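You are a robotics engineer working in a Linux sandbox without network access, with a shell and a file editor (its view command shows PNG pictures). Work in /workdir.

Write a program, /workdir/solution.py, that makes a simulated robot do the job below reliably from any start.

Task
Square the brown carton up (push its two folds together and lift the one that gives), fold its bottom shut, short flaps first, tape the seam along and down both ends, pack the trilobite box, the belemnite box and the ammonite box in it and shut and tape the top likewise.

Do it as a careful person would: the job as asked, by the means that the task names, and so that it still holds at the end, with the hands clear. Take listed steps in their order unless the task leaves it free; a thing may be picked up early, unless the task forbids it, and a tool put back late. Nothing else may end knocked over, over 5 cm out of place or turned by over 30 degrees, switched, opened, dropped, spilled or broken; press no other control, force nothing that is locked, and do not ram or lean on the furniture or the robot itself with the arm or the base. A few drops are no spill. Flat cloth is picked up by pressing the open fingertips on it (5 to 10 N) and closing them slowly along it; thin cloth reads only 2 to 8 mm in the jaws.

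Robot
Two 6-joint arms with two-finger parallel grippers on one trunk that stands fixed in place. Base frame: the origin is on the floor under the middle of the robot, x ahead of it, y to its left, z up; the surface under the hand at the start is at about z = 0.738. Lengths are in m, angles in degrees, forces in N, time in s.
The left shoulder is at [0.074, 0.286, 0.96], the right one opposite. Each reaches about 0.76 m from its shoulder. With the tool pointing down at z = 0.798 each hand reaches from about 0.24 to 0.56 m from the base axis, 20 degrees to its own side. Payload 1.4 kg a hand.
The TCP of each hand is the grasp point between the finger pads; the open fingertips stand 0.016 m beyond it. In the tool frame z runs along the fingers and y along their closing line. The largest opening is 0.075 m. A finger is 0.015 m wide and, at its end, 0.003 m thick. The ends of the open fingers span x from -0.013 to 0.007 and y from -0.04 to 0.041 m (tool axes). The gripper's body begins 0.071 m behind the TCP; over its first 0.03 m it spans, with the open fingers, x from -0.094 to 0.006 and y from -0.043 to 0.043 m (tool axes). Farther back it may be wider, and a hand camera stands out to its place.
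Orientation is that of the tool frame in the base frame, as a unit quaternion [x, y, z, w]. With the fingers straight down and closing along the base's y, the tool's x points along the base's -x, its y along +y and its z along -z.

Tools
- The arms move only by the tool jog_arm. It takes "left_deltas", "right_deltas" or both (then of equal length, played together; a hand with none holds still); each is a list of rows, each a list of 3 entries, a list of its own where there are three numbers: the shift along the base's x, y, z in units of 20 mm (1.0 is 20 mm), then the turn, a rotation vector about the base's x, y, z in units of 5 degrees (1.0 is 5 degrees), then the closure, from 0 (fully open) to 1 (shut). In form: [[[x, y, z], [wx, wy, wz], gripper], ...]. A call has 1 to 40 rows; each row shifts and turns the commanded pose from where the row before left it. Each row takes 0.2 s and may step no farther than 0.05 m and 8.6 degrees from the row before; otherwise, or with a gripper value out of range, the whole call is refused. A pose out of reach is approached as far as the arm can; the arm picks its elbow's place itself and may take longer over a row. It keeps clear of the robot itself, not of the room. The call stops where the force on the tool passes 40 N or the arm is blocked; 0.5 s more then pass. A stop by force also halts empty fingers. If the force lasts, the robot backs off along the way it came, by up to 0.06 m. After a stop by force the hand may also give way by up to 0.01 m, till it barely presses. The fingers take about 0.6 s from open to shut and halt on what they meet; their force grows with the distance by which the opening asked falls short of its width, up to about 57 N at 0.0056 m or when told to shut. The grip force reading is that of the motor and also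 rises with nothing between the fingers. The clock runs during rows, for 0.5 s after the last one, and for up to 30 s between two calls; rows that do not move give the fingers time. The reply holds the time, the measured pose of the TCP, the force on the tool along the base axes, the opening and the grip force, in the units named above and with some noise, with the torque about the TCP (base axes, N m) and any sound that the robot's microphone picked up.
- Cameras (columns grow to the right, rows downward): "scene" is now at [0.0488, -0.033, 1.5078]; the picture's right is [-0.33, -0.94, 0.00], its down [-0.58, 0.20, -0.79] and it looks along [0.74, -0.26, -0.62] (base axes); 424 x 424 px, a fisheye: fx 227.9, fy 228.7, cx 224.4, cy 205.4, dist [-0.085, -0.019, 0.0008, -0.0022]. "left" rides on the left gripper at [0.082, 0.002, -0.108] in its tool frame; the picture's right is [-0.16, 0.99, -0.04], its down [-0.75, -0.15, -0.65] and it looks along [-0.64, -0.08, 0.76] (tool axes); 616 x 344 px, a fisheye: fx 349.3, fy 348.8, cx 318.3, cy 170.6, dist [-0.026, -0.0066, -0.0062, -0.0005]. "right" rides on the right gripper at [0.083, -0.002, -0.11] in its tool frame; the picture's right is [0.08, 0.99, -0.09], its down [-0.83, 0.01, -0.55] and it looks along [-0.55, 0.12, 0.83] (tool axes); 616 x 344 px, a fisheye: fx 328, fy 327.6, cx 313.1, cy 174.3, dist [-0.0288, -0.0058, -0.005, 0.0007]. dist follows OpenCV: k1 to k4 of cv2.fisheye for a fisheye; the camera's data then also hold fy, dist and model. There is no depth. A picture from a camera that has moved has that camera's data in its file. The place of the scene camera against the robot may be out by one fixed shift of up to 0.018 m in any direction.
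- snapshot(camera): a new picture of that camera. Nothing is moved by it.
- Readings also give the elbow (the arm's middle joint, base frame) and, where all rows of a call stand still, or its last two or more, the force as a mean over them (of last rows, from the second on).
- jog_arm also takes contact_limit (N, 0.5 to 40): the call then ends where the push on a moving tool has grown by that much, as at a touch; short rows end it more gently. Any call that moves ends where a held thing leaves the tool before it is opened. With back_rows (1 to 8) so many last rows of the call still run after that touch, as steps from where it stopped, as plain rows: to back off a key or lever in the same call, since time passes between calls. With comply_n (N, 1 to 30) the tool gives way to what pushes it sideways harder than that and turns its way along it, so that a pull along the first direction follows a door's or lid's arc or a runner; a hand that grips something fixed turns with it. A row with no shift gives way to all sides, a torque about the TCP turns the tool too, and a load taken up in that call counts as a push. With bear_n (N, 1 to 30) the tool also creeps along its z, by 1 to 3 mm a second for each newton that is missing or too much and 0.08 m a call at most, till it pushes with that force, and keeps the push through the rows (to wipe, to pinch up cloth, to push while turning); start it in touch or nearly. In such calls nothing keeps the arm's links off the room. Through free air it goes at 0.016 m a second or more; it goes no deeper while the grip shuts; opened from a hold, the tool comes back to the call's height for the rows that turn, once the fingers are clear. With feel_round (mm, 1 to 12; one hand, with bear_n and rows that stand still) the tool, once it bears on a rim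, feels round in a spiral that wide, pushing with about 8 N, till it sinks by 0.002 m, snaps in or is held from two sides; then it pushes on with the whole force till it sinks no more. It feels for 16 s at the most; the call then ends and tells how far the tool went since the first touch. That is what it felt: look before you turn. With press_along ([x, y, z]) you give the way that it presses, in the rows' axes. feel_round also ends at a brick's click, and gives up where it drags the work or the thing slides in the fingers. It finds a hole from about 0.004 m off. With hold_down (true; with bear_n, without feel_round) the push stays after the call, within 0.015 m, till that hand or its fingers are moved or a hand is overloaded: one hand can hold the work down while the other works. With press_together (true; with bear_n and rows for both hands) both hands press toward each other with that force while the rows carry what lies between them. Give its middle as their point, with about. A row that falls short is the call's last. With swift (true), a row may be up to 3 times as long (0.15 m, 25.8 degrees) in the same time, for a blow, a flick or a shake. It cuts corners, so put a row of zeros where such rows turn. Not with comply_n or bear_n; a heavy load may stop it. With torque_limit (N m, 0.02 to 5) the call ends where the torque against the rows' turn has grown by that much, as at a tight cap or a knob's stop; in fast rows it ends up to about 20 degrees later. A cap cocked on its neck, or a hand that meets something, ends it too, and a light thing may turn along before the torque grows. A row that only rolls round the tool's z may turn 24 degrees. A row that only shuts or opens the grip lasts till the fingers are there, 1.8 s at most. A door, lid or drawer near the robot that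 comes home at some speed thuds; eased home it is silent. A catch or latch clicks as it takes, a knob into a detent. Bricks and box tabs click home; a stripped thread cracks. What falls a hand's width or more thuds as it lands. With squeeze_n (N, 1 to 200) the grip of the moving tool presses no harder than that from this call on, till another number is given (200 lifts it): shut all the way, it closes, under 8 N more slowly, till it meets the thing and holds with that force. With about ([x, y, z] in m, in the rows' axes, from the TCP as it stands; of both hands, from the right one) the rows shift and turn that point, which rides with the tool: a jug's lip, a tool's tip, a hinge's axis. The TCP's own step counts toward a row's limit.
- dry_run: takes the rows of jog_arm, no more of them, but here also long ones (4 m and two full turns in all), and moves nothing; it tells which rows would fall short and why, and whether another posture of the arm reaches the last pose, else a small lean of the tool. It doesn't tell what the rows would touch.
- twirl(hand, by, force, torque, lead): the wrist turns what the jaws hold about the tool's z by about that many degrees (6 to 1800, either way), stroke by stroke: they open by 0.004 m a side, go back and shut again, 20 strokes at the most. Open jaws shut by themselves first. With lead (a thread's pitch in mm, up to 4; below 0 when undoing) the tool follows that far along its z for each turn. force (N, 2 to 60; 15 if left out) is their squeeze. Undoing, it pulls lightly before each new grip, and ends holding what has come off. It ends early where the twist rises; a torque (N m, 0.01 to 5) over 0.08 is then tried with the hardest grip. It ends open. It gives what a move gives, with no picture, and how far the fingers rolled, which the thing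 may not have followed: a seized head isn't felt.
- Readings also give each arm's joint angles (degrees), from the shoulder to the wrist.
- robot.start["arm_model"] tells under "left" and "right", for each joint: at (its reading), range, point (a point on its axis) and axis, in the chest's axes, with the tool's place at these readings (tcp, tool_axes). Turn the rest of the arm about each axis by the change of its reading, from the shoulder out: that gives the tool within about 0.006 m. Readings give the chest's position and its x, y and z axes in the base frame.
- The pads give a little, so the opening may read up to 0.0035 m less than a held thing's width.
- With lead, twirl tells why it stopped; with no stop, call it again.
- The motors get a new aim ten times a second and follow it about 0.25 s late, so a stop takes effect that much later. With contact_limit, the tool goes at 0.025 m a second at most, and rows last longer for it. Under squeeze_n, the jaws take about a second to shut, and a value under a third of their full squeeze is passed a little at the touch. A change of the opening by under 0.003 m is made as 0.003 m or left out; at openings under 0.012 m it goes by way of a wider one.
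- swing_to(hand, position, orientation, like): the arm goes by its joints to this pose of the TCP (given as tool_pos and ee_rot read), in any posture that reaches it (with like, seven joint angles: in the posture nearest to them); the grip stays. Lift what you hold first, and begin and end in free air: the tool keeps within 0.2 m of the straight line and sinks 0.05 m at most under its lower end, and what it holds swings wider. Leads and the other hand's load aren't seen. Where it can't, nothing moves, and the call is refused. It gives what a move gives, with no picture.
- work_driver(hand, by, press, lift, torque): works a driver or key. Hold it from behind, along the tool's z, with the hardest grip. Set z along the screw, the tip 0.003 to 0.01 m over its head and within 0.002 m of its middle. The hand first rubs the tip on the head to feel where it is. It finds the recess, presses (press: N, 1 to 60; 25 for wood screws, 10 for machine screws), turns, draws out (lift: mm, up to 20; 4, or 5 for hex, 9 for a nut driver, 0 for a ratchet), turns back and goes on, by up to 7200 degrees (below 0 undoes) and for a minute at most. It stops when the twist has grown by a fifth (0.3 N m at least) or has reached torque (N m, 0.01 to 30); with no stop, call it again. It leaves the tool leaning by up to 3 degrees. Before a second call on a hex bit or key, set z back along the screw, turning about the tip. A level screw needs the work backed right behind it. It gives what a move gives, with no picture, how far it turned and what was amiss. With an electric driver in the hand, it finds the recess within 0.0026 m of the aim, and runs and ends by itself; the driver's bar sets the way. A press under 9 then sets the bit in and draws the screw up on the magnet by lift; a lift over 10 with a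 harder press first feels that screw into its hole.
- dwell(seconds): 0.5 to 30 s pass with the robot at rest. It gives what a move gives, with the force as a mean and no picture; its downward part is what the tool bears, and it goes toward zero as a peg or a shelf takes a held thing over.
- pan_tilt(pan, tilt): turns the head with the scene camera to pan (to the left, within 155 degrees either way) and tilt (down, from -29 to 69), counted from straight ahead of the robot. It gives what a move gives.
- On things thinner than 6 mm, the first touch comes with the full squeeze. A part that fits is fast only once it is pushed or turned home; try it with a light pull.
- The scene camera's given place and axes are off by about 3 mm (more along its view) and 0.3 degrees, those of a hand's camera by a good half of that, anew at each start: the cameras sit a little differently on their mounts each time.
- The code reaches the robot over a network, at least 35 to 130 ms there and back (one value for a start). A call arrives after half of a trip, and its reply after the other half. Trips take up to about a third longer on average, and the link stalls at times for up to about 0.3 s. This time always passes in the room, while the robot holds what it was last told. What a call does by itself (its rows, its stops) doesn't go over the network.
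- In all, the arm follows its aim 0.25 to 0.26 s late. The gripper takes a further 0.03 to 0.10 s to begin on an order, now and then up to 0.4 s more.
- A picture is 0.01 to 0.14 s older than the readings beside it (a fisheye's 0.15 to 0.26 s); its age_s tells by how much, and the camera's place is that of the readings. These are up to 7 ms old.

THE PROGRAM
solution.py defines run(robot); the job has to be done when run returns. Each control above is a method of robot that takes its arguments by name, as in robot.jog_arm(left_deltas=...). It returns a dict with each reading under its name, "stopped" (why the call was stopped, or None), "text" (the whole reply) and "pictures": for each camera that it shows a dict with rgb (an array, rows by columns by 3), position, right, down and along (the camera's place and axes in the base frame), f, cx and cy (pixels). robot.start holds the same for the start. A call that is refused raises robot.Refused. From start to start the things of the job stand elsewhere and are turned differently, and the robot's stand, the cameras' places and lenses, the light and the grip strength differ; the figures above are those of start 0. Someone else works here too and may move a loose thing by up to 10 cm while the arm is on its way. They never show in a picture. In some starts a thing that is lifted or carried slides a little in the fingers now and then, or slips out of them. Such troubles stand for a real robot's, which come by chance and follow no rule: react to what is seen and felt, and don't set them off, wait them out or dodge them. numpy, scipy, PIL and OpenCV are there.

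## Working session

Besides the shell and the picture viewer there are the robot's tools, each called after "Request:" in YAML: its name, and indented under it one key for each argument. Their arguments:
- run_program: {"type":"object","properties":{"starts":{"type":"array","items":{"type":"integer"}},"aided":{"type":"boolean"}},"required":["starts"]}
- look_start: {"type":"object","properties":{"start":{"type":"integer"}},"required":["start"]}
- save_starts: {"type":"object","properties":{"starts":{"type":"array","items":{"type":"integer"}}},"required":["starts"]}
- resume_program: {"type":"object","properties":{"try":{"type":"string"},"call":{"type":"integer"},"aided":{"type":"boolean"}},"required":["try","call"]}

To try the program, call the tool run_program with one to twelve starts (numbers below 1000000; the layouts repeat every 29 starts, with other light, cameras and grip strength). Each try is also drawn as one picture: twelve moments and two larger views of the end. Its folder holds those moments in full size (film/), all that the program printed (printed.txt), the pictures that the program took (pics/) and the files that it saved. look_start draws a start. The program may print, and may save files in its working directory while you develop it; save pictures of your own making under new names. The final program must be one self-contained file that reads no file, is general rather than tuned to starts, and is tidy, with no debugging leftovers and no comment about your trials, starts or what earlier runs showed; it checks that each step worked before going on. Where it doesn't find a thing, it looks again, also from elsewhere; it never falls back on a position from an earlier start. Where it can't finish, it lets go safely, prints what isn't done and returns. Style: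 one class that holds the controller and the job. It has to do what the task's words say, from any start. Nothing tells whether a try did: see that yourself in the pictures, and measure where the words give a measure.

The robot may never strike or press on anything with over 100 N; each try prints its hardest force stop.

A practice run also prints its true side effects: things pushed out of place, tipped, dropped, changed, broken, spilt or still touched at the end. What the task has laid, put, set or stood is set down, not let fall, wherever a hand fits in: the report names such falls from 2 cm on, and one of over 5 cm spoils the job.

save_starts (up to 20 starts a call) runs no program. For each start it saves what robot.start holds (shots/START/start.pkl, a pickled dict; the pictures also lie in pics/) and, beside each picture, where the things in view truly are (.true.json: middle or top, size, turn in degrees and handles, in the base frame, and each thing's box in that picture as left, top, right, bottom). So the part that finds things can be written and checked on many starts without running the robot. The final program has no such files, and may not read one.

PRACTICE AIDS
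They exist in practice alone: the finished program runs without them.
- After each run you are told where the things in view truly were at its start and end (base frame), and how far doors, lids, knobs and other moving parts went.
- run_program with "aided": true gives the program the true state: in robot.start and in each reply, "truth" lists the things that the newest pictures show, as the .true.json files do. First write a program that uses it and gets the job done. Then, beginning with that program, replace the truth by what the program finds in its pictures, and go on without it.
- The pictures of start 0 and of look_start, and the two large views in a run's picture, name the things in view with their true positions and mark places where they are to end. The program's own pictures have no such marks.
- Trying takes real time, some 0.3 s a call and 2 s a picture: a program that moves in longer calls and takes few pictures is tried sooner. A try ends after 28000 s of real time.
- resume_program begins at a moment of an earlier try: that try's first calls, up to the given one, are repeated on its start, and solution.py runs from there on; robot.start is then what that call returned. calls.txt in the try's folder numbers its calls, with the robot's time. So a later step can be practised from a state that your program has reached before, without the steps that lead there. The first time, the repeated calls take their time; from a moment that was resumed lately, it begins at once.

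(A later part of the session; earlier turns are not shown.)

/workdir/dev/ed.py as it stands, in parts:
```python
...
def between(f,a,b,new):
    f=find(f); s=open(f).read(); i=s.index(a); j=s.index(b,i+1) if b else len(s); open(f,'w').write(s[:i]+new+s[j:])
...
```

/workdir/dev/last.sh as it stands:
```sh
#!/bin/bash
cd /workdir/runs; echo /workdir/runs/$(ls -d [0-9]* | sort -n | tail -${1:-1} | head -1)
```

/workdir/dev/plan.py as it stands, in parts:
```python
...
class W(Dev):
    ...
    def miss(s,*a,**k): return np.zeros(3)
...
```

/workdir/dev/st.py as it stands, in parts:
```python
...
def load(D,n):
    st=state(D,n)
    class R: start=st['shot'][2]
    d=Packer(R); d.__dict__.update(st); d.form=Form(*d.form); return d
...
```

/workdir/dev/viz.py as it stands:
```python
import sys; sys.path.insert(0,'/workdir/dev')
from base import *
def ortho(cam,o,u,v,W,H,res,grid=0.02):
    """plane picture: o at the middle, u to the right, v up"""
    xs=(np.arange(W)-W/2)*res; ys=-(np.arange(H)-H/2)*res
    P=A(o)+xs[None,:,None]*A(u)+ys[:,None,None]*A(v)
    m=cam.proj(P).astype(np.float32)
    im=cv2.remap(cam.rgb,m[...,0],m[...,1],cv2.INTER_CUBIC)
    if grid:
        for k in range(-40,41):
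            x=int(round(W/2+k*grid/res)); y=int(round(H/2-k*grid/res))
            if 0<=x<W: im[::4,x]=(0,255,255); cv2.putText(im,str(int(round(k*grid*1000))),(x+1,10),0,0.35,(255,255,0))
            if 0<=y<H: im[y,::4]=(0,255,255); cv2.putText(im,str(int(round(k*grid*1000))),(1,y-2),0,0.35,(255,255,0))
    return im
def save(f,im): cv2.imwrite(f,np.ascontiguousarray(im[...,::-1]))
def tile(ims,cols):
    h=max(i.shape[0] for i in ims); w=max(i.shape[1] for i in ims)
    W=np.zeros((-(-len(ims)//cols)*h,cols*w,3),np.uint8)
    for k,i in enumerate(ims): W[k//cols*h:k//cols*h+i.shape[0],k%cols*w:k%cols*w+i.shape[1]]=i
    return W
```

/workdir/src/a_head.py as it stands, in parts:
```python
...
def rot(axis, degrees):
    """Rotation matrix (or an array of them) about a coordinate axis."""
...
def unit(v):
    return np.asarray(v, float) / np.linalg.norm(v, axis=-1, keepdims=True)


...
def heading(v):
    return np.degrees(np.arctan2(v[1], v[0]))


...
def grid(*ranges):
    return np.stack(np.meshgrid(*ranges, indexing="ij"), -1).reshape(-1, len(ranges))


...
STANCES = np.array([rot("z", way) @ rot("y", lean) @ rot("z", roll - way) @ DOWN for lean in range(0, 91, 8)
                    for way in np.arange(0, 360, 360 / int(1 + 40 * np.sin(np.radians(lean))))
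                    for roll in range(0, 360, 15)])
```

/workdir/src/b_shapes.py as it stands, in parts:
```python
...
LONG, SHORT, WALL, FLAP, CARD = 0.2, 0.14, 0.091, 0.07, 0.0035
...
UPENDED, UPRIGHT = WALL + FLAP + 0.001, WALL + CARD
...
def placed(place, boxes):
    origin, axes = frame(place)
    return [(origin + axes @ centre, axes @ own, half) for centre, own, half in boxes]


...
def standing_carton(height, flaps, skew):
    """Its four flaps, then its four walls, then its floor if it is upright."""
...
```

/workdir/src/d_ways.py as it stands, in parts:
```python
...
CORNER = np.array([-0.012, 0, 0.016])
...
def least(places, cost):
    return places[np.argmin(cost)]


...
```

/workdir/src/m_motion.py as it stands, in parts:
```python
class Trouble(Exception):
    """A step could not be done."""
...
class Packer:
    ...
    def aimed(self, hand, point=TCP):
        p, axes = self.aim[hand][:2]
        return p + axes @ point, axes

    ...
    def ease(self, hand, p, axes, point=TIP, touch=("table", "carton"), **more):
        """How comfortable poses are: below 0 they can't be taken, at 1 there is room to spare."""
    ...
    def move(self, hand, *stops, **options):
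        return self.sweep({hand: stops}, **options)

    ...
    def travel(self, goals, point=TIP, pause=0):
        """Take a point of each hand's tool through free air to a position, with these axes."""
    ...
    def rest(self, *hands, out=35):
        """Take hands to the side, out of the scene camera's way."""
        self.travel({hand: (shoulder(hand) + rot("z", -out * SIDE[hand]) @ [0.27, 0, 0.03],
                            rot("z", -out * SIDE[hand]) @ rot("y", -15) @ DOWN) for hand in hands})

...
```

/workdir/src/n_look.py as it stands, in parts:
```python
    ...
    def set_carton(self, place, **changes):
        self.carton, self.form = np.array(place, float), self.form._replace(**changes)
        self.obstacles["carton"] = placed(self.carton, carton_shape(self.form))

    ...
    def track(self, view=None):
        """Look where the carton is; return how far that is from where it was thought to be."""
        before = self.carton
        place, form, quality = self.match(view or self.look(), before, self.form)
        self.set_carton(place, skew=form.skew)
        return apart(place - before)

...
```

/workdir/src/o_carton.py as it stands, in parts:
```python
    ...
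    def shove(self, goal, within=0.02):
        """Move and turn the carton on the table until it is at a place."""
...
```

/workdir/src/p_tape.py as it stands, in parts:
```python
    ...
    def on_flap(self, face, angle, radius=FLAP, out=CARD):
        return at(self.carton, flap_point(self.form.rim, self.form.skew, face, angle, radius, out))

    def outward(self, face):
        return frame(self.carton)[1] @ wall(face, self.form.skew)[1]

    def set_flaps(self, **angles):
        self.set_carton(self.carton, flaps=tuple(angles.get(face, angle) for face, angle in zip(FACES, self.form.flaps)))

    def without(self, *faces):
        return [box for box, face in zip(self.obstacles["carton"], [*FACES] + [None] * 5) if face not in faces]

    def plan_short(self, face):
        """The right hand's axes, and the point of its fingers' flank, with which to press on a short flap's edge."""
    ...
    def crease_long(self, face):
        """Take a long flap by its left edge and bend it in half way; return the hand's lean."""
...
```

```bash
cd /workdir; cat dev/st.py dev/ed.py dev/crop.py; ls dev; nproc; ls runs | tail -8
```

```text
import sys,glob,pickle,os; sys.path[:0]=['/workdir','/workdir/dev']
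from solution import *
import solution as S
def tile(ims,cols):
    h=max(i.shape[0] for i in ims); w=max(i.shape[1] for i in ims)
    W=np.zeros((-(-len(ims)//cols)*h,cols*w,3),np.uint8)
    for k,i in enumerate(ims): W[k//cols*h:k//cols*h+i.shape[0],k%cols*w:k%cols*w+i.shape[1]]=np.clip(i,0,255)
    return W
def show(ims,cols): cv2.imwrite('/tmp/a.png',tile(ims,cols)[...,::-1])
def full(D): return D if '/' in D else sorted(glob.glob(f'/workdir/runs/{D}*' if len(D)==3 else f'/workdir/runs/*{D}'))[-1]
def nums(D): return sorted(int(os.path.basename(f)[:-4]) for f in glob.glob(full(D)+'/st/*.pkl'))
def state(D,n): return pickle.load(open(f'{full(D)}/st/{n}.pkl','rb'))
def load(D,n):
    st=state(D,n)
    class R: start=st['shot'][2]
    d=Packer(R); d.__dict__.update(st); d.form=Form(*d.form); return d
def view(d,st): d.reading=st['shot'][2]; return d.prepare(*st['shot'][:2])
def sub(f,a,b):
    f=find(f); s=open(f).read(); assert a in s,(f,a); open(f,'w').write(s.replace(a,b))
def between(f,a,b,new):
    f=find(f); s=open(f).read(); i=s.index(a); j=s.index(b,i+1) if b else len(s); open(f,'w').write(s[:i]+new+s[j:])
def find(f):
    import glob; return f if '/' in f else glob.glob(f'/workdir/src/{f}*')[0]
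def add(f,new): open(find(f),'a').write(new)
#!/usr/bin/env python3
"""crop.py cols scale  glob:x,y,w,h ...  (hand pictures are turned by 180 first) -> /tmp/a.png"""
import sys,glob,cv2,subprocess; sys.path.insert(0,'/workdir/dev')
from viz import tile
D=subprocess.check_output('/workdir/dev/last.sh').decode().strip(); ims=[]
for a in sys.argv[3:]:
    g,b=a.split(':'); b=[float(v) for v in b.split(',')]; x,y,w,h=map(int,b[:4]); k=b[4] if len(b)>4 else float(sys.argv[2])
    for f in sorted(glob.glob(g if '/' in g else D+'/'+g)):
        im=cv2.imread(f); im=im if 'scene' in f else im[::-1,::-1]
        im=cv2.resize(im[y:y+h,x:x+w],None,fx=k,fy=k,interpolation=cv2.INTER_CUBIC if k>1 else cv2.INTER_AREA); cv2.putText(im,f.split('/')[-1][1:-4].replace('_scene',''),(2,12),0,0.45,(0,255,255)); ims.append(im)
cv2.imwrite('/tmp/a.png',tile(ims,int(sys.argv[1])))
all.sh
base.py
crop.py
data.py
dev2.py
dev3.py
ed.py
exp038.py
fake.py
ident.py
kin.py
last.sh
lay.py
lg
lr
mk.sh
mk2.sh
mont.py
plan.py
py
re
show.py
st.py
sum
t_cal.py
t_hub.py
t_lay.py
t_pack.py
t_spot.py
t_stock.py
viz.py
vt.py
2
075_start17
076_start17
077_start17
078_start2032
078_start2037
078_start2039
078_start2044
078_start2050
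```

```bash
cd /workdir && W=230 dev/lr 2044 89 112; echo; W=230 dev/lr 2037 89 104
```

```text
91 t186 travel<rest l [280,457,992] e[-1,2,2] w30 
! plan_short (0.662 z[0.11,-0.39,-0.91]x[0.24,-0.88,0.41] [-25,0,1]) 
92 t191 travel<crease_short r [461,-323,986] e[-2,1,-2] 
 seen [441,-196] 8 moved 0 q0.90 err[2,-1]-2
94 t193 crease_short r [456,-301,966] e[0,0,-1] 
95 t196 crease_short r [445,-232,917] e[-2,1,-5] F[0,1,-4] C=[440,-194,848,10,90] bbf=0 rbf=63
 # 96 scene rbf=64
 seen [440,-195] 9 moved 2 q0.91 err[0,-1]-1
97 t198 crease_short r [446,-255,888] e[-1,-12,11] F[0,1,-9] C=[436,-165,848,9,90] rbf=70
98 t200 crease_short r [451,-259,999] e[1,-3,3] C=[436,-144,848,10,90] rbf=35
 seen [438,-144] 7 moved 51 q0.89 err[2,0]-3
! plan_short (0.923 z[0.14,-0.24,-0.96]x[-0.02,-0.97,0.24] [-25,0,1]) 
100 t202 travel<crease_short r [449,-244,979] e[1,-2,1] 
 seen [437,-143] 7 moved 1 q0.89 err[2,1]-3
102 t203 crease_short r [446,-221,962] e[-1,-3,-2] 
103 t206 crease_short r [437,-186,915] e[-6,-5,-7] F[0,1,-3] C=[436,-130,848,10,90] bbf=-1 lw=86 rbf=57
 # 104 scene C=[436,-128,848,10,90]
 seen [436,-131] 10 moved 13 q0.92 err[0,-4]-0
105 t208 crease_short r [440,-198,886] e[-7,-10,6] F[2,1,-9] C=[434,-104,848,10,90] rbf=62
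106 t210 crease_short r [451,-201,991] e[2,-1,2] C=[436,-85,848,12,90] rbf=35
 seen [438,-87] 10 moved 44 q0.92 err[1,-2]-2
! plan_short (0.638 z[0.37,0.53,-0.77]x[-0.92,0.11,-0.37] [-10,-9,-3]) 
108 t215 travel<crease_short r [419,30,975] e[0,-2,-5] 
 seen [434,-87] 12 moved 4 sk-6 q0.97 err[-2,-2]0
110 t216 crease_short r [413,14,965] e[0,-2,-2] 
111 t219 crease_short r [414,-42,930] e[-6,10,7] F[2,-1,-7] C=[434,-88,848,11,90] fbf=-3 lbf=50 lw=84
 # 112 scene C=[435,-88,848,11,90]
 seen [435,-88] 12 moved 2 sk-6 q0.93 err[0,0]1

90 t189 crease_short r [423,-142,872] e[-7,2,-7] F[-1,-2,-4] C=[430,-196,852,9,90] lbf=124 rbf=63 lw=87
91 t191 crease_short r [432,-128,1005] e[5,2,3] C=[440,-188,852,6,90] lbf=64 rbf=62
 seen [443,-191] 4 moved 10 q0.93 err[3,-3]-2
93 t193 travel<rest l [322,345,991] e[-3,-2,1] w30 
94 t196 travel<hold_shorts r [426,-129,976] e[1,-2,-2] 
 seen [442,-191] 4 moved 0 q0.95 err[3,-3]-2
96 t200 hold_shorts r [423,-147,873] e[-4,-4,-9] F[0,0,-4] lbf=110 rbf=96
! plan_long (0.81 25) 
97 t204 travel<crease_long l [501,-63,958] e[-4,-3,1] w41 lbf=111
 seen [440,-191] 4 moved 2 q0.93 err[1,-3]-2
99 t206 crease_long l [503,-107,956] e[-3,-1,0] w41 
100 t208 jaws<crease_long l [508,-109,959] e[2,-2,2] w3 C=[440,-189,852,6,90] rbf=97 lw=88
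101 t212 bend_long<crease_long l [463,-110,942] e[-3,-1,0] F[0,-1,-9] w3 C=[439,-188,852,5,90] bbf=42 lbf=113 rbf=99 lw=89
102 t213 fold_flaps r [432,-174,977] e[3,-1,0] C=[442,-189,852,6,90] bbf=43 lbf=85 rbf=87
103 t218 travel r [477,-250,979] e[1,-1,-1] 
104 t220 bend_long l [446,-111,917] e[-2,0,2] F[2,-2,-5] w3 C=[438,-187,852,4,90] bbf=74 lbf=88 rbf=89
```

```bash
cd /workdir && for r in 2032 2037 2050; do echo == $r; grep -E "plan_short| crease_short r" runs/078_start$r/log.txt | sed -E 's/ q\[[^]]*\]//; s/crease_short r //; s/ w0//; s/ t[0-9]+//' | grep -E "plan_short|F\[" | cut -c1-150; done
```

```text
== 2032
! plan_short (0.655 z[0.6,-0.44,-0.67]x[-0.76,-0.58,-0.3] [-10,9,-3]) 
! plan_short (0.509 z[0.37,0.53,-0.77]x[-0.92,0.32,-0.22] [-10,-9,-3]) 
! plan_short (0.856 z[-0.04,-0.41,-0.91]x[0.27,-0.89,0.38] [-25,0,1]) 
! plan_short (0.596 z[0.37,0.53,-0.77]x[-0.92,0.32,-0.22] [-10,-9,-3]) 
== 2037
! plan_short (0.698 z[0.6,-0.44,-0.67]x[-0.76,-0.58,-0.3] [-10,9,-3]) 
! plan_short (0.597 z[0.37,0.53,-0.77]x[-0.92,0.32,-0.22] [-10,-9,-3]) 
! plan_short (0.907 z[0.08,-0.52,-0.85]x[0.24,-0.82,0.53] [-25,0,1]) 
! plan_short (0.779 z[0.37,0.53,-0.77]x[-0.92,0.11,-0.37] [-10,-9,-3]) 
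== 2050
! plan_short (0.717 z[0.11,-0.39,-0.91]x[0.24,-0.88,0.41] [-25,0,1]) 
! plan_short (0.702 z[0.37,0.53,-0.77]x[-0.92,0.11,-0.37] [-10,-9,-3]) 
! plan_short (0.512 z[0.23,0.6,-0.77]x[-0.97,0.08,-0.23] [-10,-9,-3]) 
! plan_short (0.779 z[0.08,-0.52,-0.85]x[0.24,-0.82,0.53] [-25,0,1]) 
! plan_short (0.598 z[0.37,0.53,-0.77]x[-0.92,0.32,-0.22] [-10,-9,-3]) 
```

```bash
cd /workdir && for r in 2032 2037 2050; do echo == $r; grep -E "^[0-9]+ t[0-9]+ crease_short" runs/078_start$r/log.txt | sed -E 's/ q\[[^]]*\]//; s/crease_short\S* r //; s/ w0//; s/ t[0-9]+//; s/ [bf][bt]f=\S+//g' | grep -E "F\[" | cut -c1-120; done
```

```text
== 2032
95 [439,-240,936] e[-1,-7,1] F[0,2,-5]  C=[430,-196,862,10,90] rbf=56
97 [438,-244,889] e[-3,-5,0] F[1,1,-7]  C=[421,-186,862,10,90] lw=93 rbf=117
103 [421,-145,931] e[-6,4,-4] F[1,-2,-4]  lbf=63 lw=90
105 [420,-141,882] e[-6,1,-7] F[0,-2,-4]  C=[418,-198,862,10,90] lbf=125 lw=87
383 [440,-240,861] e[-4,-1,-6] F[-1,1,-3]  ltf=63
385 [440,-255,814] e[-5,-5,-8] F[-1,2,-2]  ltf=111
391 [422,-164,862] e[-9,1,-6] F[0,-2,-4]  rtf=66
393 [420,-155,815] e[-11,2,-6] F[1,-1,-5]  C=[434,-204,793,-170,90] ltf=62 rtf=120 tri=[429,-271,771,12,0] bel=[404,-142
== 2037
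80 [447,-241,925] e[-2,-8,-1] F[-1,2,-5]  C=[440,-192,852,9,90] rbf=56
82 [448,-244,879] e[-3,-5,0] F[1,1,-7]  C=[431,-185,851,9,90] rbf=120 lw=93
88 [423,-146,922] e[-6,5,-4] F[0,-2,-4]  lbf=66 lw=90
90 [423,-142,872] e[-7,2,-7] F[-1,-2,-4]  C=[430,-196,852,9,90] lbf=124 rbf=63 lw=87
317 [455,-223,857] e[-6,2,-2] F[0,0,-5]  ltf=60
319 [456,-233,803] e[-7,1,-9] F[-1,0,-3]  ltf=111
325 [423,-140,858] e[-21,11,-1] F[3,-2,-7]  C=[452,-192,782,-168,90] rtf=50 tri=[444,-257,762,-168,0] bel=[416,-135,762,
327 [431,-139,806] e[-11,5,-7] F[-1,-3,-3]  rtf=126 tri=[444,-258,762,-168,0] amm=[429,-197,758,-168,0]
== 2050
75 [447,-232,920] e[-3,1,-6] F[0,1,-4]  C=[438,-190,850,10,90] rbf=63
77 [446,-247,876] e[-5,-5,-6] F[0,2,-4]  rbf=113
83 [421,-147,918] e[-12,0,-9] F[1,0,-4]  C=[445,-214,850,15,90] lbf=49
85 [429,-142,902] e[-2,14,18] F[2,-1,-11]  C=[444,-232,850,14,90] lbf=58
91 [431,-213,924] e[-8,5,-3] F[1,-2,-4]  C=[450,-266,850,15,90] lbf=53
93 [433,-202,889] e[-3,8,6] F[0,-2,-7]  C=[446,-267,850,14,90] lbf=110
375 [452,-227,860] e[-7,1,1] F[0,-1,-6]  ltf=58
377 [450,-239,807] e[-9,-1,-7] F[0,0,-4]  ltf=108
383 [432,-148,860] e[-9,4,0] F[1,0,-7]  rtf=57
385 [437,-142,813] e[-7,2,0] F[1,1,-7]  C=[446,-195,781,-169,90] ltf=55 rtf=115 tri=[443,-261,759,-168,0] bel=[415,-133,
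```

```bash
cd /workdir && cat dev/py dev/all.sh; sed -n 1,60p dev/plan.py; cat > /tmp/t.py <<'E'
from st import *
d=load('2044',93)
d.obstacles={k:v for k,v in d.obstacles.items() if k in('stand','table','leaflet')}
P=np.array([-0.025,0,0.001])
for rim in (UPENDED,UPRIGHT):
 for c in ([.45,-.2],[.42,-.16],[.49,-.3]):
  d.set_carton([*c,d.table,10],rim=rim,flaps=(0,0,0,0),skew=0.)
  for face in('right','left'):
    if face=='left': d.set_flaps(right=60)
    n=d.outward(face)
    sl=np.min([np.degrees(np.arctan2((STANCES@r)@Z,-(STANCES@r)@n)) for r in (unit([-.629,.16,-.777]),unit([-.629,-.16,-.777]))],0)
    out=[]
    for lo in range(0,45,7):
        m=(sl>=lo)&(sl<lo+7)
        e=[d.ease('right',d.on_flap(face,a),STANCES[m],P,carton=d.without(face)) for a in(0,40,80)]
        out.append('%d:'%lo+'/'.join('%.1f'%x.max() for x in e+[np.min(e,0)]))
    print(round(rim,2),c,face[0],*out)
E
dev/py /tmp/t.py
```

```text
#!/bin/bash
cd /workdir; PYTHONPATH=$PYTHONPATH:/workdir/dev OMP_NUM_THREADS=1 OPENBLAS_NUM_THREADS=1 python3 "$@"
#!/bin/bash
cd /workdir; (dev/py dev/plan.py $(seq 0 2 28) > /tmp/p0.txt 2>&1 &  dev/py dev/plan.py $(seq 1 2 28) > /tmp/p1.txt 2>&1; wait); sort -n /tmp/p0.txt /tmp/p1.txt | cut -c1-${1:-170}
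"""plan.py starts : whole job on a kinematic fake with a world that follows the plan"""
from fake import *
from solution import *
class W(Dev):
    def look(s,camera='scene'): return None
    def track(s,*a): return 0
    def is_open(s,v): return True
    def stripe(s,*a): return np.ones(11)*(s.step!=6)
    def find_gun(s): return 0
    def miss(s,*a,**k): return np.zeros(3)
    def peek(s,*a): pass
    def width(s,h): return max(Dev.width(s,h),s.held.get(h,0),.002) if hasattr(s,'held') else .075
    def pick_up(s,h,name,w,*a): s.held[h]=np.mean(w); return Dev.pick_up(s,h,name,w,*a)
    def let_go(s,h,o): Dev.let_go(s,h,o); s.held[h]=0
    def spot_boxes(s,*a): return {k:(v,.06) for k,v in s.boxes.items()}
    def note(s,*a):
        if isinstance(a[0],str) and a[0] in SIDE: s.E.append((s.step,'over'+a[0][0],a[1]))
    def pose(s,h,point=TCP): return s.aimed(h,point) if h in s.aim else Dev.pose(s,h,point)
    def recognise(s,*g): s.set_carton(g[-1][0],**g[-1][1]._asdict()); return len(g)-1
    def survey(s):
        T=s.truth; s.held={}; s.table=T['brown carton']['centre'][2]-.002; P=lambda k,z=0,dy=0:np.r_[T[k]['centre'][:2],s.table+z,T[k]['yaw']+dy]
        c=P('brown carton',0,90); s.set_carton(np.r_[at(c,0,-.07,0),c[3]]); s.set_gun(P('red tape gun'))
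        for k in SPECIMENS: s.set_box(k,P(k+' box',.044))
        l=P('carton leaflet',0,90); s.obstacles.update(table=placed([0,0,s.table,0],TABLE),board=placed(P('loan board'),BOARD),leaflet=placed(np.r_[at(l,-.0965,0,0),l[3]],LEAFLET))
        edge=max(.21,min(at(s.carton,CORNERS*FLAT[0][2])[:,0].min()+.01,.29)); s.felt=np.minimum(MAP[...,0]-edge,np.linalg.norm(MAP[...,:2]-s.gun[:2]-[.15,-.22],axis=-1)-.08).astype(np.float32)
        s.rest(*SIDE)
for n,i in (('plan_shove',0),('stance',1),('plan_short',0),('plan_long',0),('plan_box',0),('plan_stand',0)):
    def mk(n,i):
        def wrapped(s,*a,**k):
            r=getattr(Dev,n)(s,*a,**k); s.E.append((s.step,n.replace('plan_','')[:5]+(a[0][0] if n=='stance' else a[0][0] if n in('plan_short','plan_long') else r[1][0]+'R'*(r[3] is not None) if n=='plan_box' else r[1][0] if n=='plan_stand' else ''),r[i])); return r
        setattr(W,n,wrapped)
    mk(n,i)
def truth(s):
    st,T=shot(s)
    for o in range(1001,1021):
        if o%29==s: T={**shot(o)[1],**T}
    for D in glob.glob(f'/workdir/runs/*_start*/st'):
        if int(D.split('start')[1][:-3])%29==s and any(k not in T for k in('red tape gun','loan board','carton leaflet')):
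            for f in glob.glob(D+'/1?.pkl')[:3]: T={**pickle.load(open(f,'rb'))['truth'],**T}
    c=T['brown carton']['centre']; B=A([T[k+' box']['centre'][:2] for k in SPECIMENS])
    T.setdefault('red tape gun',dict(centre=[c[0]+.03,c[1]-.38],yaw=0)); T.setdefault('carton leaflet',dict(centre=[c[0]+.34,c[1]-.08],yaw=-90)); T.setdefault('loan board',dict(centre=B.mean(0),yaw=heading(np.linalg.svd(B-B.mean(0))[2][1])))
    return st,{k:dict(v,name=k) for k,v in T.items()}
if __name__=='__main__':
  for s in map(int,sys.argv[1:]):
    try: F=Fake(*truth(s))
    except KeyError: continue
    os.makedirs(f'/tmp/fake/{s}',exist_ok=True); os.chdir(f'/tmp/fake/{s}'); d=W(F); d.E=[]; t=time.process_time(); err=''
    try:
        for d.step,(name,f) in enumerate(d.steps()):
            if not any(w in name for w in os.environ.get('SKIP','').split()): d.log('==',name); f()
    except Trouble as e: err=f'{name}: {e}'
    import re; near={}
    for l in open('log.txt'):
        for k,v in re.findall(r"'(\w:[^']*)': (-\d+)",l):
            k=l.split()[2].split('<')[-1][:7]+k[:5]
            if int(v)<-6 and 'pick_up' not in k and k!='packl:boa': near[k]=min(near.get(k,0),int(v))
    print(s,mm(d.spot[[0,1]]),'t%.0f+%.0f'%(d.reading['t'],time.process_time()-t),'sh%d R%d'%(sum(e[1]=='shove' for e in d.E),sum('R' in e[1] for e in d.E)),*[f'{i}{n}{e:.2f}' for i,n,e in d.E if e<.12 and 'box' not in n or 'stand' in n and e<.15],*[f'{k}{v}' for k,v in near.items()],err,flush=True)
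0.16 [0.45, -0.2] r 0:1.0/0.8/0.1/0.1 7:1.0/1.0/0.6/0.6 14:1.0/1.0/0.8/0.6 21:1.0/1.0/0.7/0.7 28:1.0/1.0/0.9/0.9 35:1.0/1.0/0.5/0.5 42:1.0/1.0/0.8/0.8
0.16 [0.45, -0.2] l 0:1.0/0.4/-0.4/-0.4 7:1.0/0.8/-0.3/-0.3 14:1.0/1.0/-0.4/-0.4 21:1.0/1.0/-0.1/-0.1 28:1.0/1.0/0.3/0.3 35:1.0/1.0/0.4/0.4 42:1.0/1.0/0.7/0.7
0.16 [0.42, -0.16] r 0:1.0/0.8/0.1/0.1 7:1.0/0.9/0.5/0.5 14:1.0/1.0/0.6/0.6 21:1.0/1.0/0.7/0.7 28:1.0/1.0/0.9/0.9 35:1.0/1.0/0.5/0.5 42:1.0/1.0/0.8/0.8
0.16 [0.42, -0.16] l 0:1.0/0.4/-0.4/-0.4 7:1.0/0.8/-0.3/-0.3 14:1.0/1.0/-0.4/-0.4 21:1.0/1.0/-0.1/-0.1 28:1.0/1.0/0.3/0.3 35:1.0/1.0/0.4/0.4 42:1.0/1.0/0.7/0.7
0.16 [0.49, -0.3] r 0:1.0/0.9/0.1/0.1 7:1.0/1.0/0.6/0.6 14:1.0/1.0/0.8/0.6 21:1.0/1.0/0.7/0.7 28:1.0/1.0/0.9/0.9 35:1.0/1.0/0.5/0.5 42:1.0/1.0/0.8/0.8
0.16 [0.49, -0.3] l 0:1.0/0.4/-0.4/-0.4 7:1.0/0.8/-0.3/-0.3 14:1.0/0.9/-0.4/-0.4 21:1.0/1.0/-0.1/-0.1 28:1.0/1.0/0.3/0.3 35:1.0/1.0/0.4/0.4 42:1.0/1.0/0.7/0.7
0.09 [0.45, -0.2] r 0:1.0/0.8/0.1/0.1 7:1.0/1.0/0.6/0.6 14:1.0/1.0/0.8/0.8 21:1.0/1.0/0.8/0.8 28:1.0/1.0/0.9/0.9 35:1.0/1.0/0.6/0.5 42:1.0/1.0/0.9/0.9
0.09 [0.45, -0.2] l 0:1.0/0.4/-0.4/-0.4 7:1.0/0.8/-0.3/-0.3 14:1.0/1.0/-0.4/-0.4 21:1.0/1.0/-0.1/-0.1 28:1.0/1.0/0.3/0.3 35:1.0/1.0/0.4/0.4 42:1.0/1.0/0.7/0.7
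0.09 [0.42, -0.16] r 0:1.0/0.8/0.1/0.1 7:1.0/1.0/0.5/0.5 14:1.0/1.0/0.8/0.8 21:1.0/1.0/0.8/0.8 28:1.0/1.0/0.9/0.9 35:1.0/1.0/0.6/0.6 42:1.0/1.0/0.9/0.9
0.09 [0.42, -0.16] l 0:1.0/0.4/-0.4/-0.4 7:1.0/0.8/-0.3/-0.3 14:1.0/1.0/-0.4/-0.4 21:1.0/1.0/-0.1/-0.1 28:1.0/1.0/0.3/0.3 35:1.0/1.0/0.4/0.4 42:1.0/1.0/0.7/0.7
0.09 [0.49, -0.3] r 0:1.0/0.9/0.1/0.1 7:1.0/1.0/0.6/0.6 14:1.0/1.0/0.8/0.6 21:1.0/1.0/0.8/0.7 28:1.0/1.0/0.9/0.9 35:1.0/1.0/0.6/0.5 42:1.0/1.0/0.8/0.8
0.09 [0.49, -0.3] l 0:1.0/0.4/-0.4/-0.4 7:1.0/0.8/-0.3/-0.3 14:1.0/1.0/-0.4/-0.4 21:1.0/1.0/-0.1/-0.1 28:1.0/1.0/0.3/0.3 35:1.0/1.0/0.4/0.4 42:1.0/1.0/0.7/0.7
```

```bash
cd /workdir && cat > /tmp/t.py <<'E'
from st import *
d=load('2044',93)
d.obstacles={k:v for k,v in d.obstacles.items() if k in('stand','table','leaflet')}
P=np.array([-0.025,0,0.001])
W=grid(range(-30,31,5),range(-40,41,5))
for rim in (UPENDED,UPRIGHT):
 for c in ([.45,-.2],[.41,-.16],[.41,-.3],[.5,-.16],[.5,-.3]):
  d.set_carton([*c,d.table,10],rim=rim,flaps=(0,0,0,0),skew=0.)
  out=[]
  for face in('right','left'):
    n=d.outward(face); A=rot('z',heading(-n)+W[:,0])@rot('y',-17)@rot('x',W[:,1])@rot('y',-129); s=.01*d.outward('near')*(face=='left')
    e=[d.ease('right',d.on_flap(face,a)+s+h*Z,A,P,carton=d.obstacles['carton'][2:4]) for a,h in((0,.033),(70,0))]
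    e+=[d.ease('right',d.on_flap(face,106,.052)+s,A,CORNER,carton=placed(d.carton,standing_carton(rim,[0,0,0,f],0)[2:4])) for f in(0,42*(face=='left'))]
    i=np.argmax(np.min(e[:3],0)+np.minimum(e[3],.2)-np.abs(W).sum(1)/200); j=len(W)//2
    out.append(f'{face[0]} {W[i]} '+'/'.join('%.1f'%x[i] for x in e)+' | '+'/'.join('%.1f'%x[j] for x in e))
  print(round(rim,2),c,*out)
E
dev/py /tmp/t.py
```

```text
0.16 [0.45, -0.2] r [ 5 -5] 0.9/0.6/0.6/0.6 | 0.2/0.7/0.0/0.0 l [0 5] 1.0/0.5/0.4/-0.3 | 0.6/0.6/0.3/-0.4
0.16 [0.41, -0.16] r [ 5 -5] 0.7/0.6/0.5/0.5 | 0.1/0.5/-0.1/-0.1 l [0 0] 0.9/0.6/0.5/-0.4 | 0.9/0.6/0.5/-0.4
0.16 [0.41, -0.3] r [  0 -10] 1.0/0.8/0.7/0.7 | 1.0/0.9/0.3/0.3 l [0 5] 0.5/0.5/0.4/-0.3 | 0.2/0.6/0.1/-0.4
0.16 [0.5, -0.16] r [  5 -10] 0.6/0.6/0.5/0.5 | -5.9/-0.3/-0.0/-0.0 l [0 5] 0.7/0.5/0.4/-0.3 | 0.2/0.6/0.4/-0.4
0.16 [0.5, -0.3] r [  0 -10] 1.0/0.8/0.7/0.7 | 0.6/1.0/0.4/0.4 l [-5  5] 0.2/0.2/0.2/-0.1 | -5.6/-0.1/0.1/-0.4
0.09 [0.45, -0.2] r [ 5 -5] 1.0/0.6/0.6/0.6 | 1.0/0.9/0.0/0.0 l [0 5] 1.0/0.5/0.4/-0.3 | 1.0/0.6/0.3/-0.4
0.09 [0.41, -0.16] r [ 5 -5] 1.0/0.6/0.5/0.5 | 1.0/0.9/-0.1/-0.1 l [0 0] 0.9/0.6/0.5/-0.4 | 0.9/0.6/0.5/-0.4
0.09 [0.41, -0.3] r [  0 -10] 1.0/0.8/0.7/0.7 | 1.0/0.9/0.3/0.3 l [0 5] 1.0/0.5/0.4/-0.3 | 1.0/0.6/0.1/-0.4
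0.09 [0.5, -0.16] r [ 5 -5] 1.0/0.6/0.6/0.6 | 0.3/0.6/-0.0/-0.0 l [0 5] 1.0/0.5/0.4/-0.3 | 1.0/0.6/0.4/-0.4
0.09 [0.5, -0.3] r [  0 -10] 1.0/0.8/0.7/0.7 | 1.0/1.0/0.4/0.4 l [0 5] 0.8/0.5/0.4/-0.3 | 0.5/0.6/0.1/-0.4
```

```bash
cd /workdir && cat > /tmp/e.py <<'E'
from ed import *
between('p_','    def without(','    def long_pose','''    def plan_short(self, face):
        """The right hand's axes with which its fingers' backs lie on a short flap, so flat that they don't wedge the carton away."""
        sways = grid(range(-30, 31, 5), range(-40, 41, 5))
        axes = rot("z", heading(-self.outward(face)) + sways[:, 0]) @ rot("y", -17) @ rot("x", sways[:, 1]) @ rot("y", -129)
        ease = np.min([self.ease("right", p, axes, CORNER, carton=self.obstacles["carton"][2:4])
                       for p in (self.on_short(face, 0) + 0.03 * Z, self.on_short(face, 106, 0.052))], 0)
        return least(axes, np.abs(sways).sum(1) / 100 - ease)

    def on_short(self, face, angle, radius=FLAP):
        return self.on_flap(face, angle, radius) + 0.008 * (face == "left") * self.outward("near")

    def press_short(self, face):
        """Press on a short flap's edge, bend it in past level and hold it there."""
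        for _ in range(5):
            self.shove(self.spot, 0.03 if face == "left" else 0.05)
            self.rest("left", out=10)
            axes, first, self.closure["right"] = self.plan_short(face), self.form.flaps[face == "right"], 1.0
            self.travel({"right": (self.on_short(face, first) + 0.033 * Z, axes)}, BACK)
            if self.track() > 0.015:
                continue
            normal = self.outward(face)
            self.move("right", (self.on_short(face, first) + 0.003 * normal + 0.008 * Z, axes), point=BACK, step=0.012)
            self.move("right", *[(self.on_short(face, angle), axes, -10 * Z - 2 * normal) for angle in (8, 15, 22) if angle > first],
                      *[(self.on_short(face, angle), axes, -4.5 / np.sin(np.radians(angle)) * Z) for angle in range(30, 73, 7)], point=BACK)
            self.set_flaps(**{face: 65})
            self.track()
            radius = np.clip(np.linalg.norm((self.aimed("right", CORNER)[0] - self.on_flap(face, 0, 0)) @ np.c_[normal, Z]), 0.044, 0.056)
            self.move("right", *[(self.on_short(face, angle, radius), axes, -5.5 * Z) for angle in range(80, 109, 7)], point=CORNER)
            self.set_flaps(**{"right": 90, face: 90})
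            if self.track() < 0.02 and self.miss("right", CORNER)[2] < 0.008:
                return
            self.release_short(face, 35)
        raise Trouble(f"the {face} flap doesn't fold")

    def release_short(self, face, rest):
        """Let a short flap spring back to about this angle."""
        axes = self.aim["right"][1]
        self.move("right", *[(self.on_short(face, angle, 0.05), axes) for angle in (95, 80, 65, 50)],
                  (self.on_short(face, 50, 0.05) + 0.07 * Z, axes), point=CORNER)
        self.set_flaps(**{"right": 60, face: rest})
        self.track()

''')
between('p_','''        self.shove(self.spot, 0.05)
        self.rest("left")''','        lean = self.crease_long("far")','''        self.press_short("right")
        self.release_short("right", 60)
        self.press_short("left")
''')
between('d_','# The flanks','# A hold on a box','''# The point on the sloping backs of the shut fingers that presses on a flap's edge, and the corner where they end.
BACK, CORNER = np.array([[-0.025, 0, 0.001], [-0.012, 0, 0.016]])
''')
E
dev/py /tmp/e.py; dev/re; W=200 dev/lr 2032 220 262
```

```text
221 t446 travel<flank l [375,-86,888] e[-3,2,-4] | r [453,-341,886] e[-3,-3,-6] 
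 seen [449,-199] 18 moved 10 q0.92 err[7,-2]-0
223 t449 hug<lay_down l [392,-105,856] e[-1,4,2] F[8,-16,-4] | r [451,-305,847] e[-5,0,-7] F[-2,9,1] C=[444,-197,863,-162,90]
224 t452 hug<lay_down l [374,-112,900] e[14,7,-1] F[1,-10,0] | r [419,-316,899] e[-4,0,-2] F[-3,9,0] C=[404,-210,872,-169,8]
 # 225 scene C=[403,-211,872,-169,9]
226 t458 hug<lay_down l [452,-60,835] e[-1,4,-6] | r [530,-311,843] e[-1,-3,2] C=[505,-179,819,-167,0]
227 t462 travel<rest l [281,457,992] e[0,3,2] | r [279,-456,991] e[-3,-1,1] 
 seen [469,-185] 12 moved 26 q0.93 err[-36,-6]-1
 note [0.042,0.069,0.109,0.064,0.063,0.11,0.069,0.055,0.079]
 seen [512,-178] 13 moved 27 q0.94 err[7,1]-0
== 7 standing it upright call 229
! plan_stand (0.309 right (([398,-143,894] z[0.42,0.88,-0.22]x[-0.84,0.47,0.26]) ([411,-139,948] z[0.4,0.87,-0.3]x[-0.79,0.49,0.36]) ([428,-137,974] z[0.3,0.84,-0.45]x[-0.66,0.53,0.54]) ([444,-136,968
230 t464 travel<rest l [279,457,992] e[-2,2,2] 
231 t469 travel<stand_up r [358,-140,886] e[-5,0,-4] w41 C=[510,-177,819,-166,0]
 seen [521,-177] 13 moved 9 q0.93 err[11,0]-1
233 t471 stand_up r [405,-141,896] e[-2,0,2] w41 C=[560,-164,822,-164,3]
234 t474 jaws<stand_up r [406,-142,894] e[-1,0,0] C=[562,-164,820,-164,0] btf=6
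235 t476 stand_up r [412,-139,950] e[0,-1,2] C=[561,-164,819,-164,0] lea=[729,-261,878,-97,0]
236 t477 jaws<stand_up r [411,-139,948] e[0,0,0] w30 
237 t478 stand_up r [390,-136,940] e[-1,-2,-2] w30 
238 t482 travel<rest r [283,-456,991] e[2,-1,1] w30 
 seen [528,-174] 15 moved 92 q0.84 err[-33,-10]-1
! is_open False 
 seen [569,-163] 16 moved 60 q0.85 err[8,1]0
! plan_stand (0.44 left (([471,-191,894] z[0.71,-0.7,-0.1]x[0.68,0.71,-0.18]) ([460,-189,948] z[0.63,-0.74,-0.23]x[0.62,0.67,-0.41]) ([463,-188,974] z[0.53,-0.77,-0.35]x[0.49,0.62,-0.61]) ([466,-190,9
240 t484 travel<rest r [278,-456,991] e[-3,-1,1] w30 
241 t491 travel<stand_up l [437,-218,907] e[0,-1,14] w41 C=[546,-169,824,-158,6] ftf=6 btf=6
 # 242 scene C=[546,-169,824,-158,5] btf=5
 seen [578,-175] 10 moved 17 q0.77 err[31,-6]-12
243 t492 stand_up l [475,-205,913] e[-3,-5,19] w41 C=[583,-170,819,-156,0]
244 t496 jaws<stand_up l [479,-201,901] e[0,-1,6] C=[584,-169,819,-156,0] lea=[759,-266,878,-100,0]
245 t497 stand_up l [460,-189,951] e[1,0,2] C=[584,-168,819,-157,0]
246 t498 jaws<stand_up l [459,-188,945] e[-1,1,-3] w30 
247 t499 stand_up l [434,-213,937] e[-5,-2,-9] w30 
248 t505 travel<rest l [281,456,991] e[0,1,1] w30 
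 seen [552,-182] 20 moved 115 q0.76 err[-32,-13]-3
! is_open False 
 seen [591,-168] 22 moved 24 q0.77 err[7,0]-1
! plan_stand (0.464 right (([496,-207,894] z[0.87,0.35,-0.34]x[-0.37,0.93,0]) ([474,-193,948] z[0.84,0.27,-0.47]x[-0.3,0.95,0]) ([471,-189,974] z[0.68,0.18,-0.71]x[-0.26,0.97,0]) ([470,-189,968] z[0.4
250 t508 travel<rest l [279,454,991] e[-2,-1,1] w30 
251 t513 travel<stand_up r [464,-220,880] e[-6,1,-9] w41 
 seen [591,-169] 22 moved 1 q0.75 err[7,-1]-1
253 t514 stand_up r [495,-207,894] e[-2,0,-1] w41 
254 t517 jaws<stand_up r [501,-206,903] e[4,2,8] w5 C=[587,-168,820,-157,2] btf=-10
255 t519 stand_up r [470,-195,942] e[-4,-2,-6] w3 C=[520,-176,834,-162,28]
256 t525 stand_up r [500,-192,894] e[-3,-3,-2] w3 C=[434,-202,797,-170,87]
257 t526 jaws<stand_up r [501,-192,893] e[-2,-3,-3] w30 C=[436,-202,793,-170,90]
258 t528 stand_up r [504,-195,926] e[0,-3,-6] w30 
259 t531 travel<rest r [278,-457,990] e[-4,-2,0] w30 
 seen [439,-202] 9 moved 3 q0.80 err[3,0]-1
! is_open True 
== 8 packing the trilobite box call 261
! plan_box (0.597 left [536,133,788,-83,0,-5,0] [450,20,780,40,0,-5,0]) 
! plan_box (0.597 left [536,133,788,-83,0,-5,0] [450,20,780,40,0,-5,0]) 
! plan_box (0.597 left [536,133,788,-83,0,-5,0] [450,20,780,40,0,-5,0]) 
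262 t534 travel<rest r [278,-458,990] e[-3,-3,0] w30 
```

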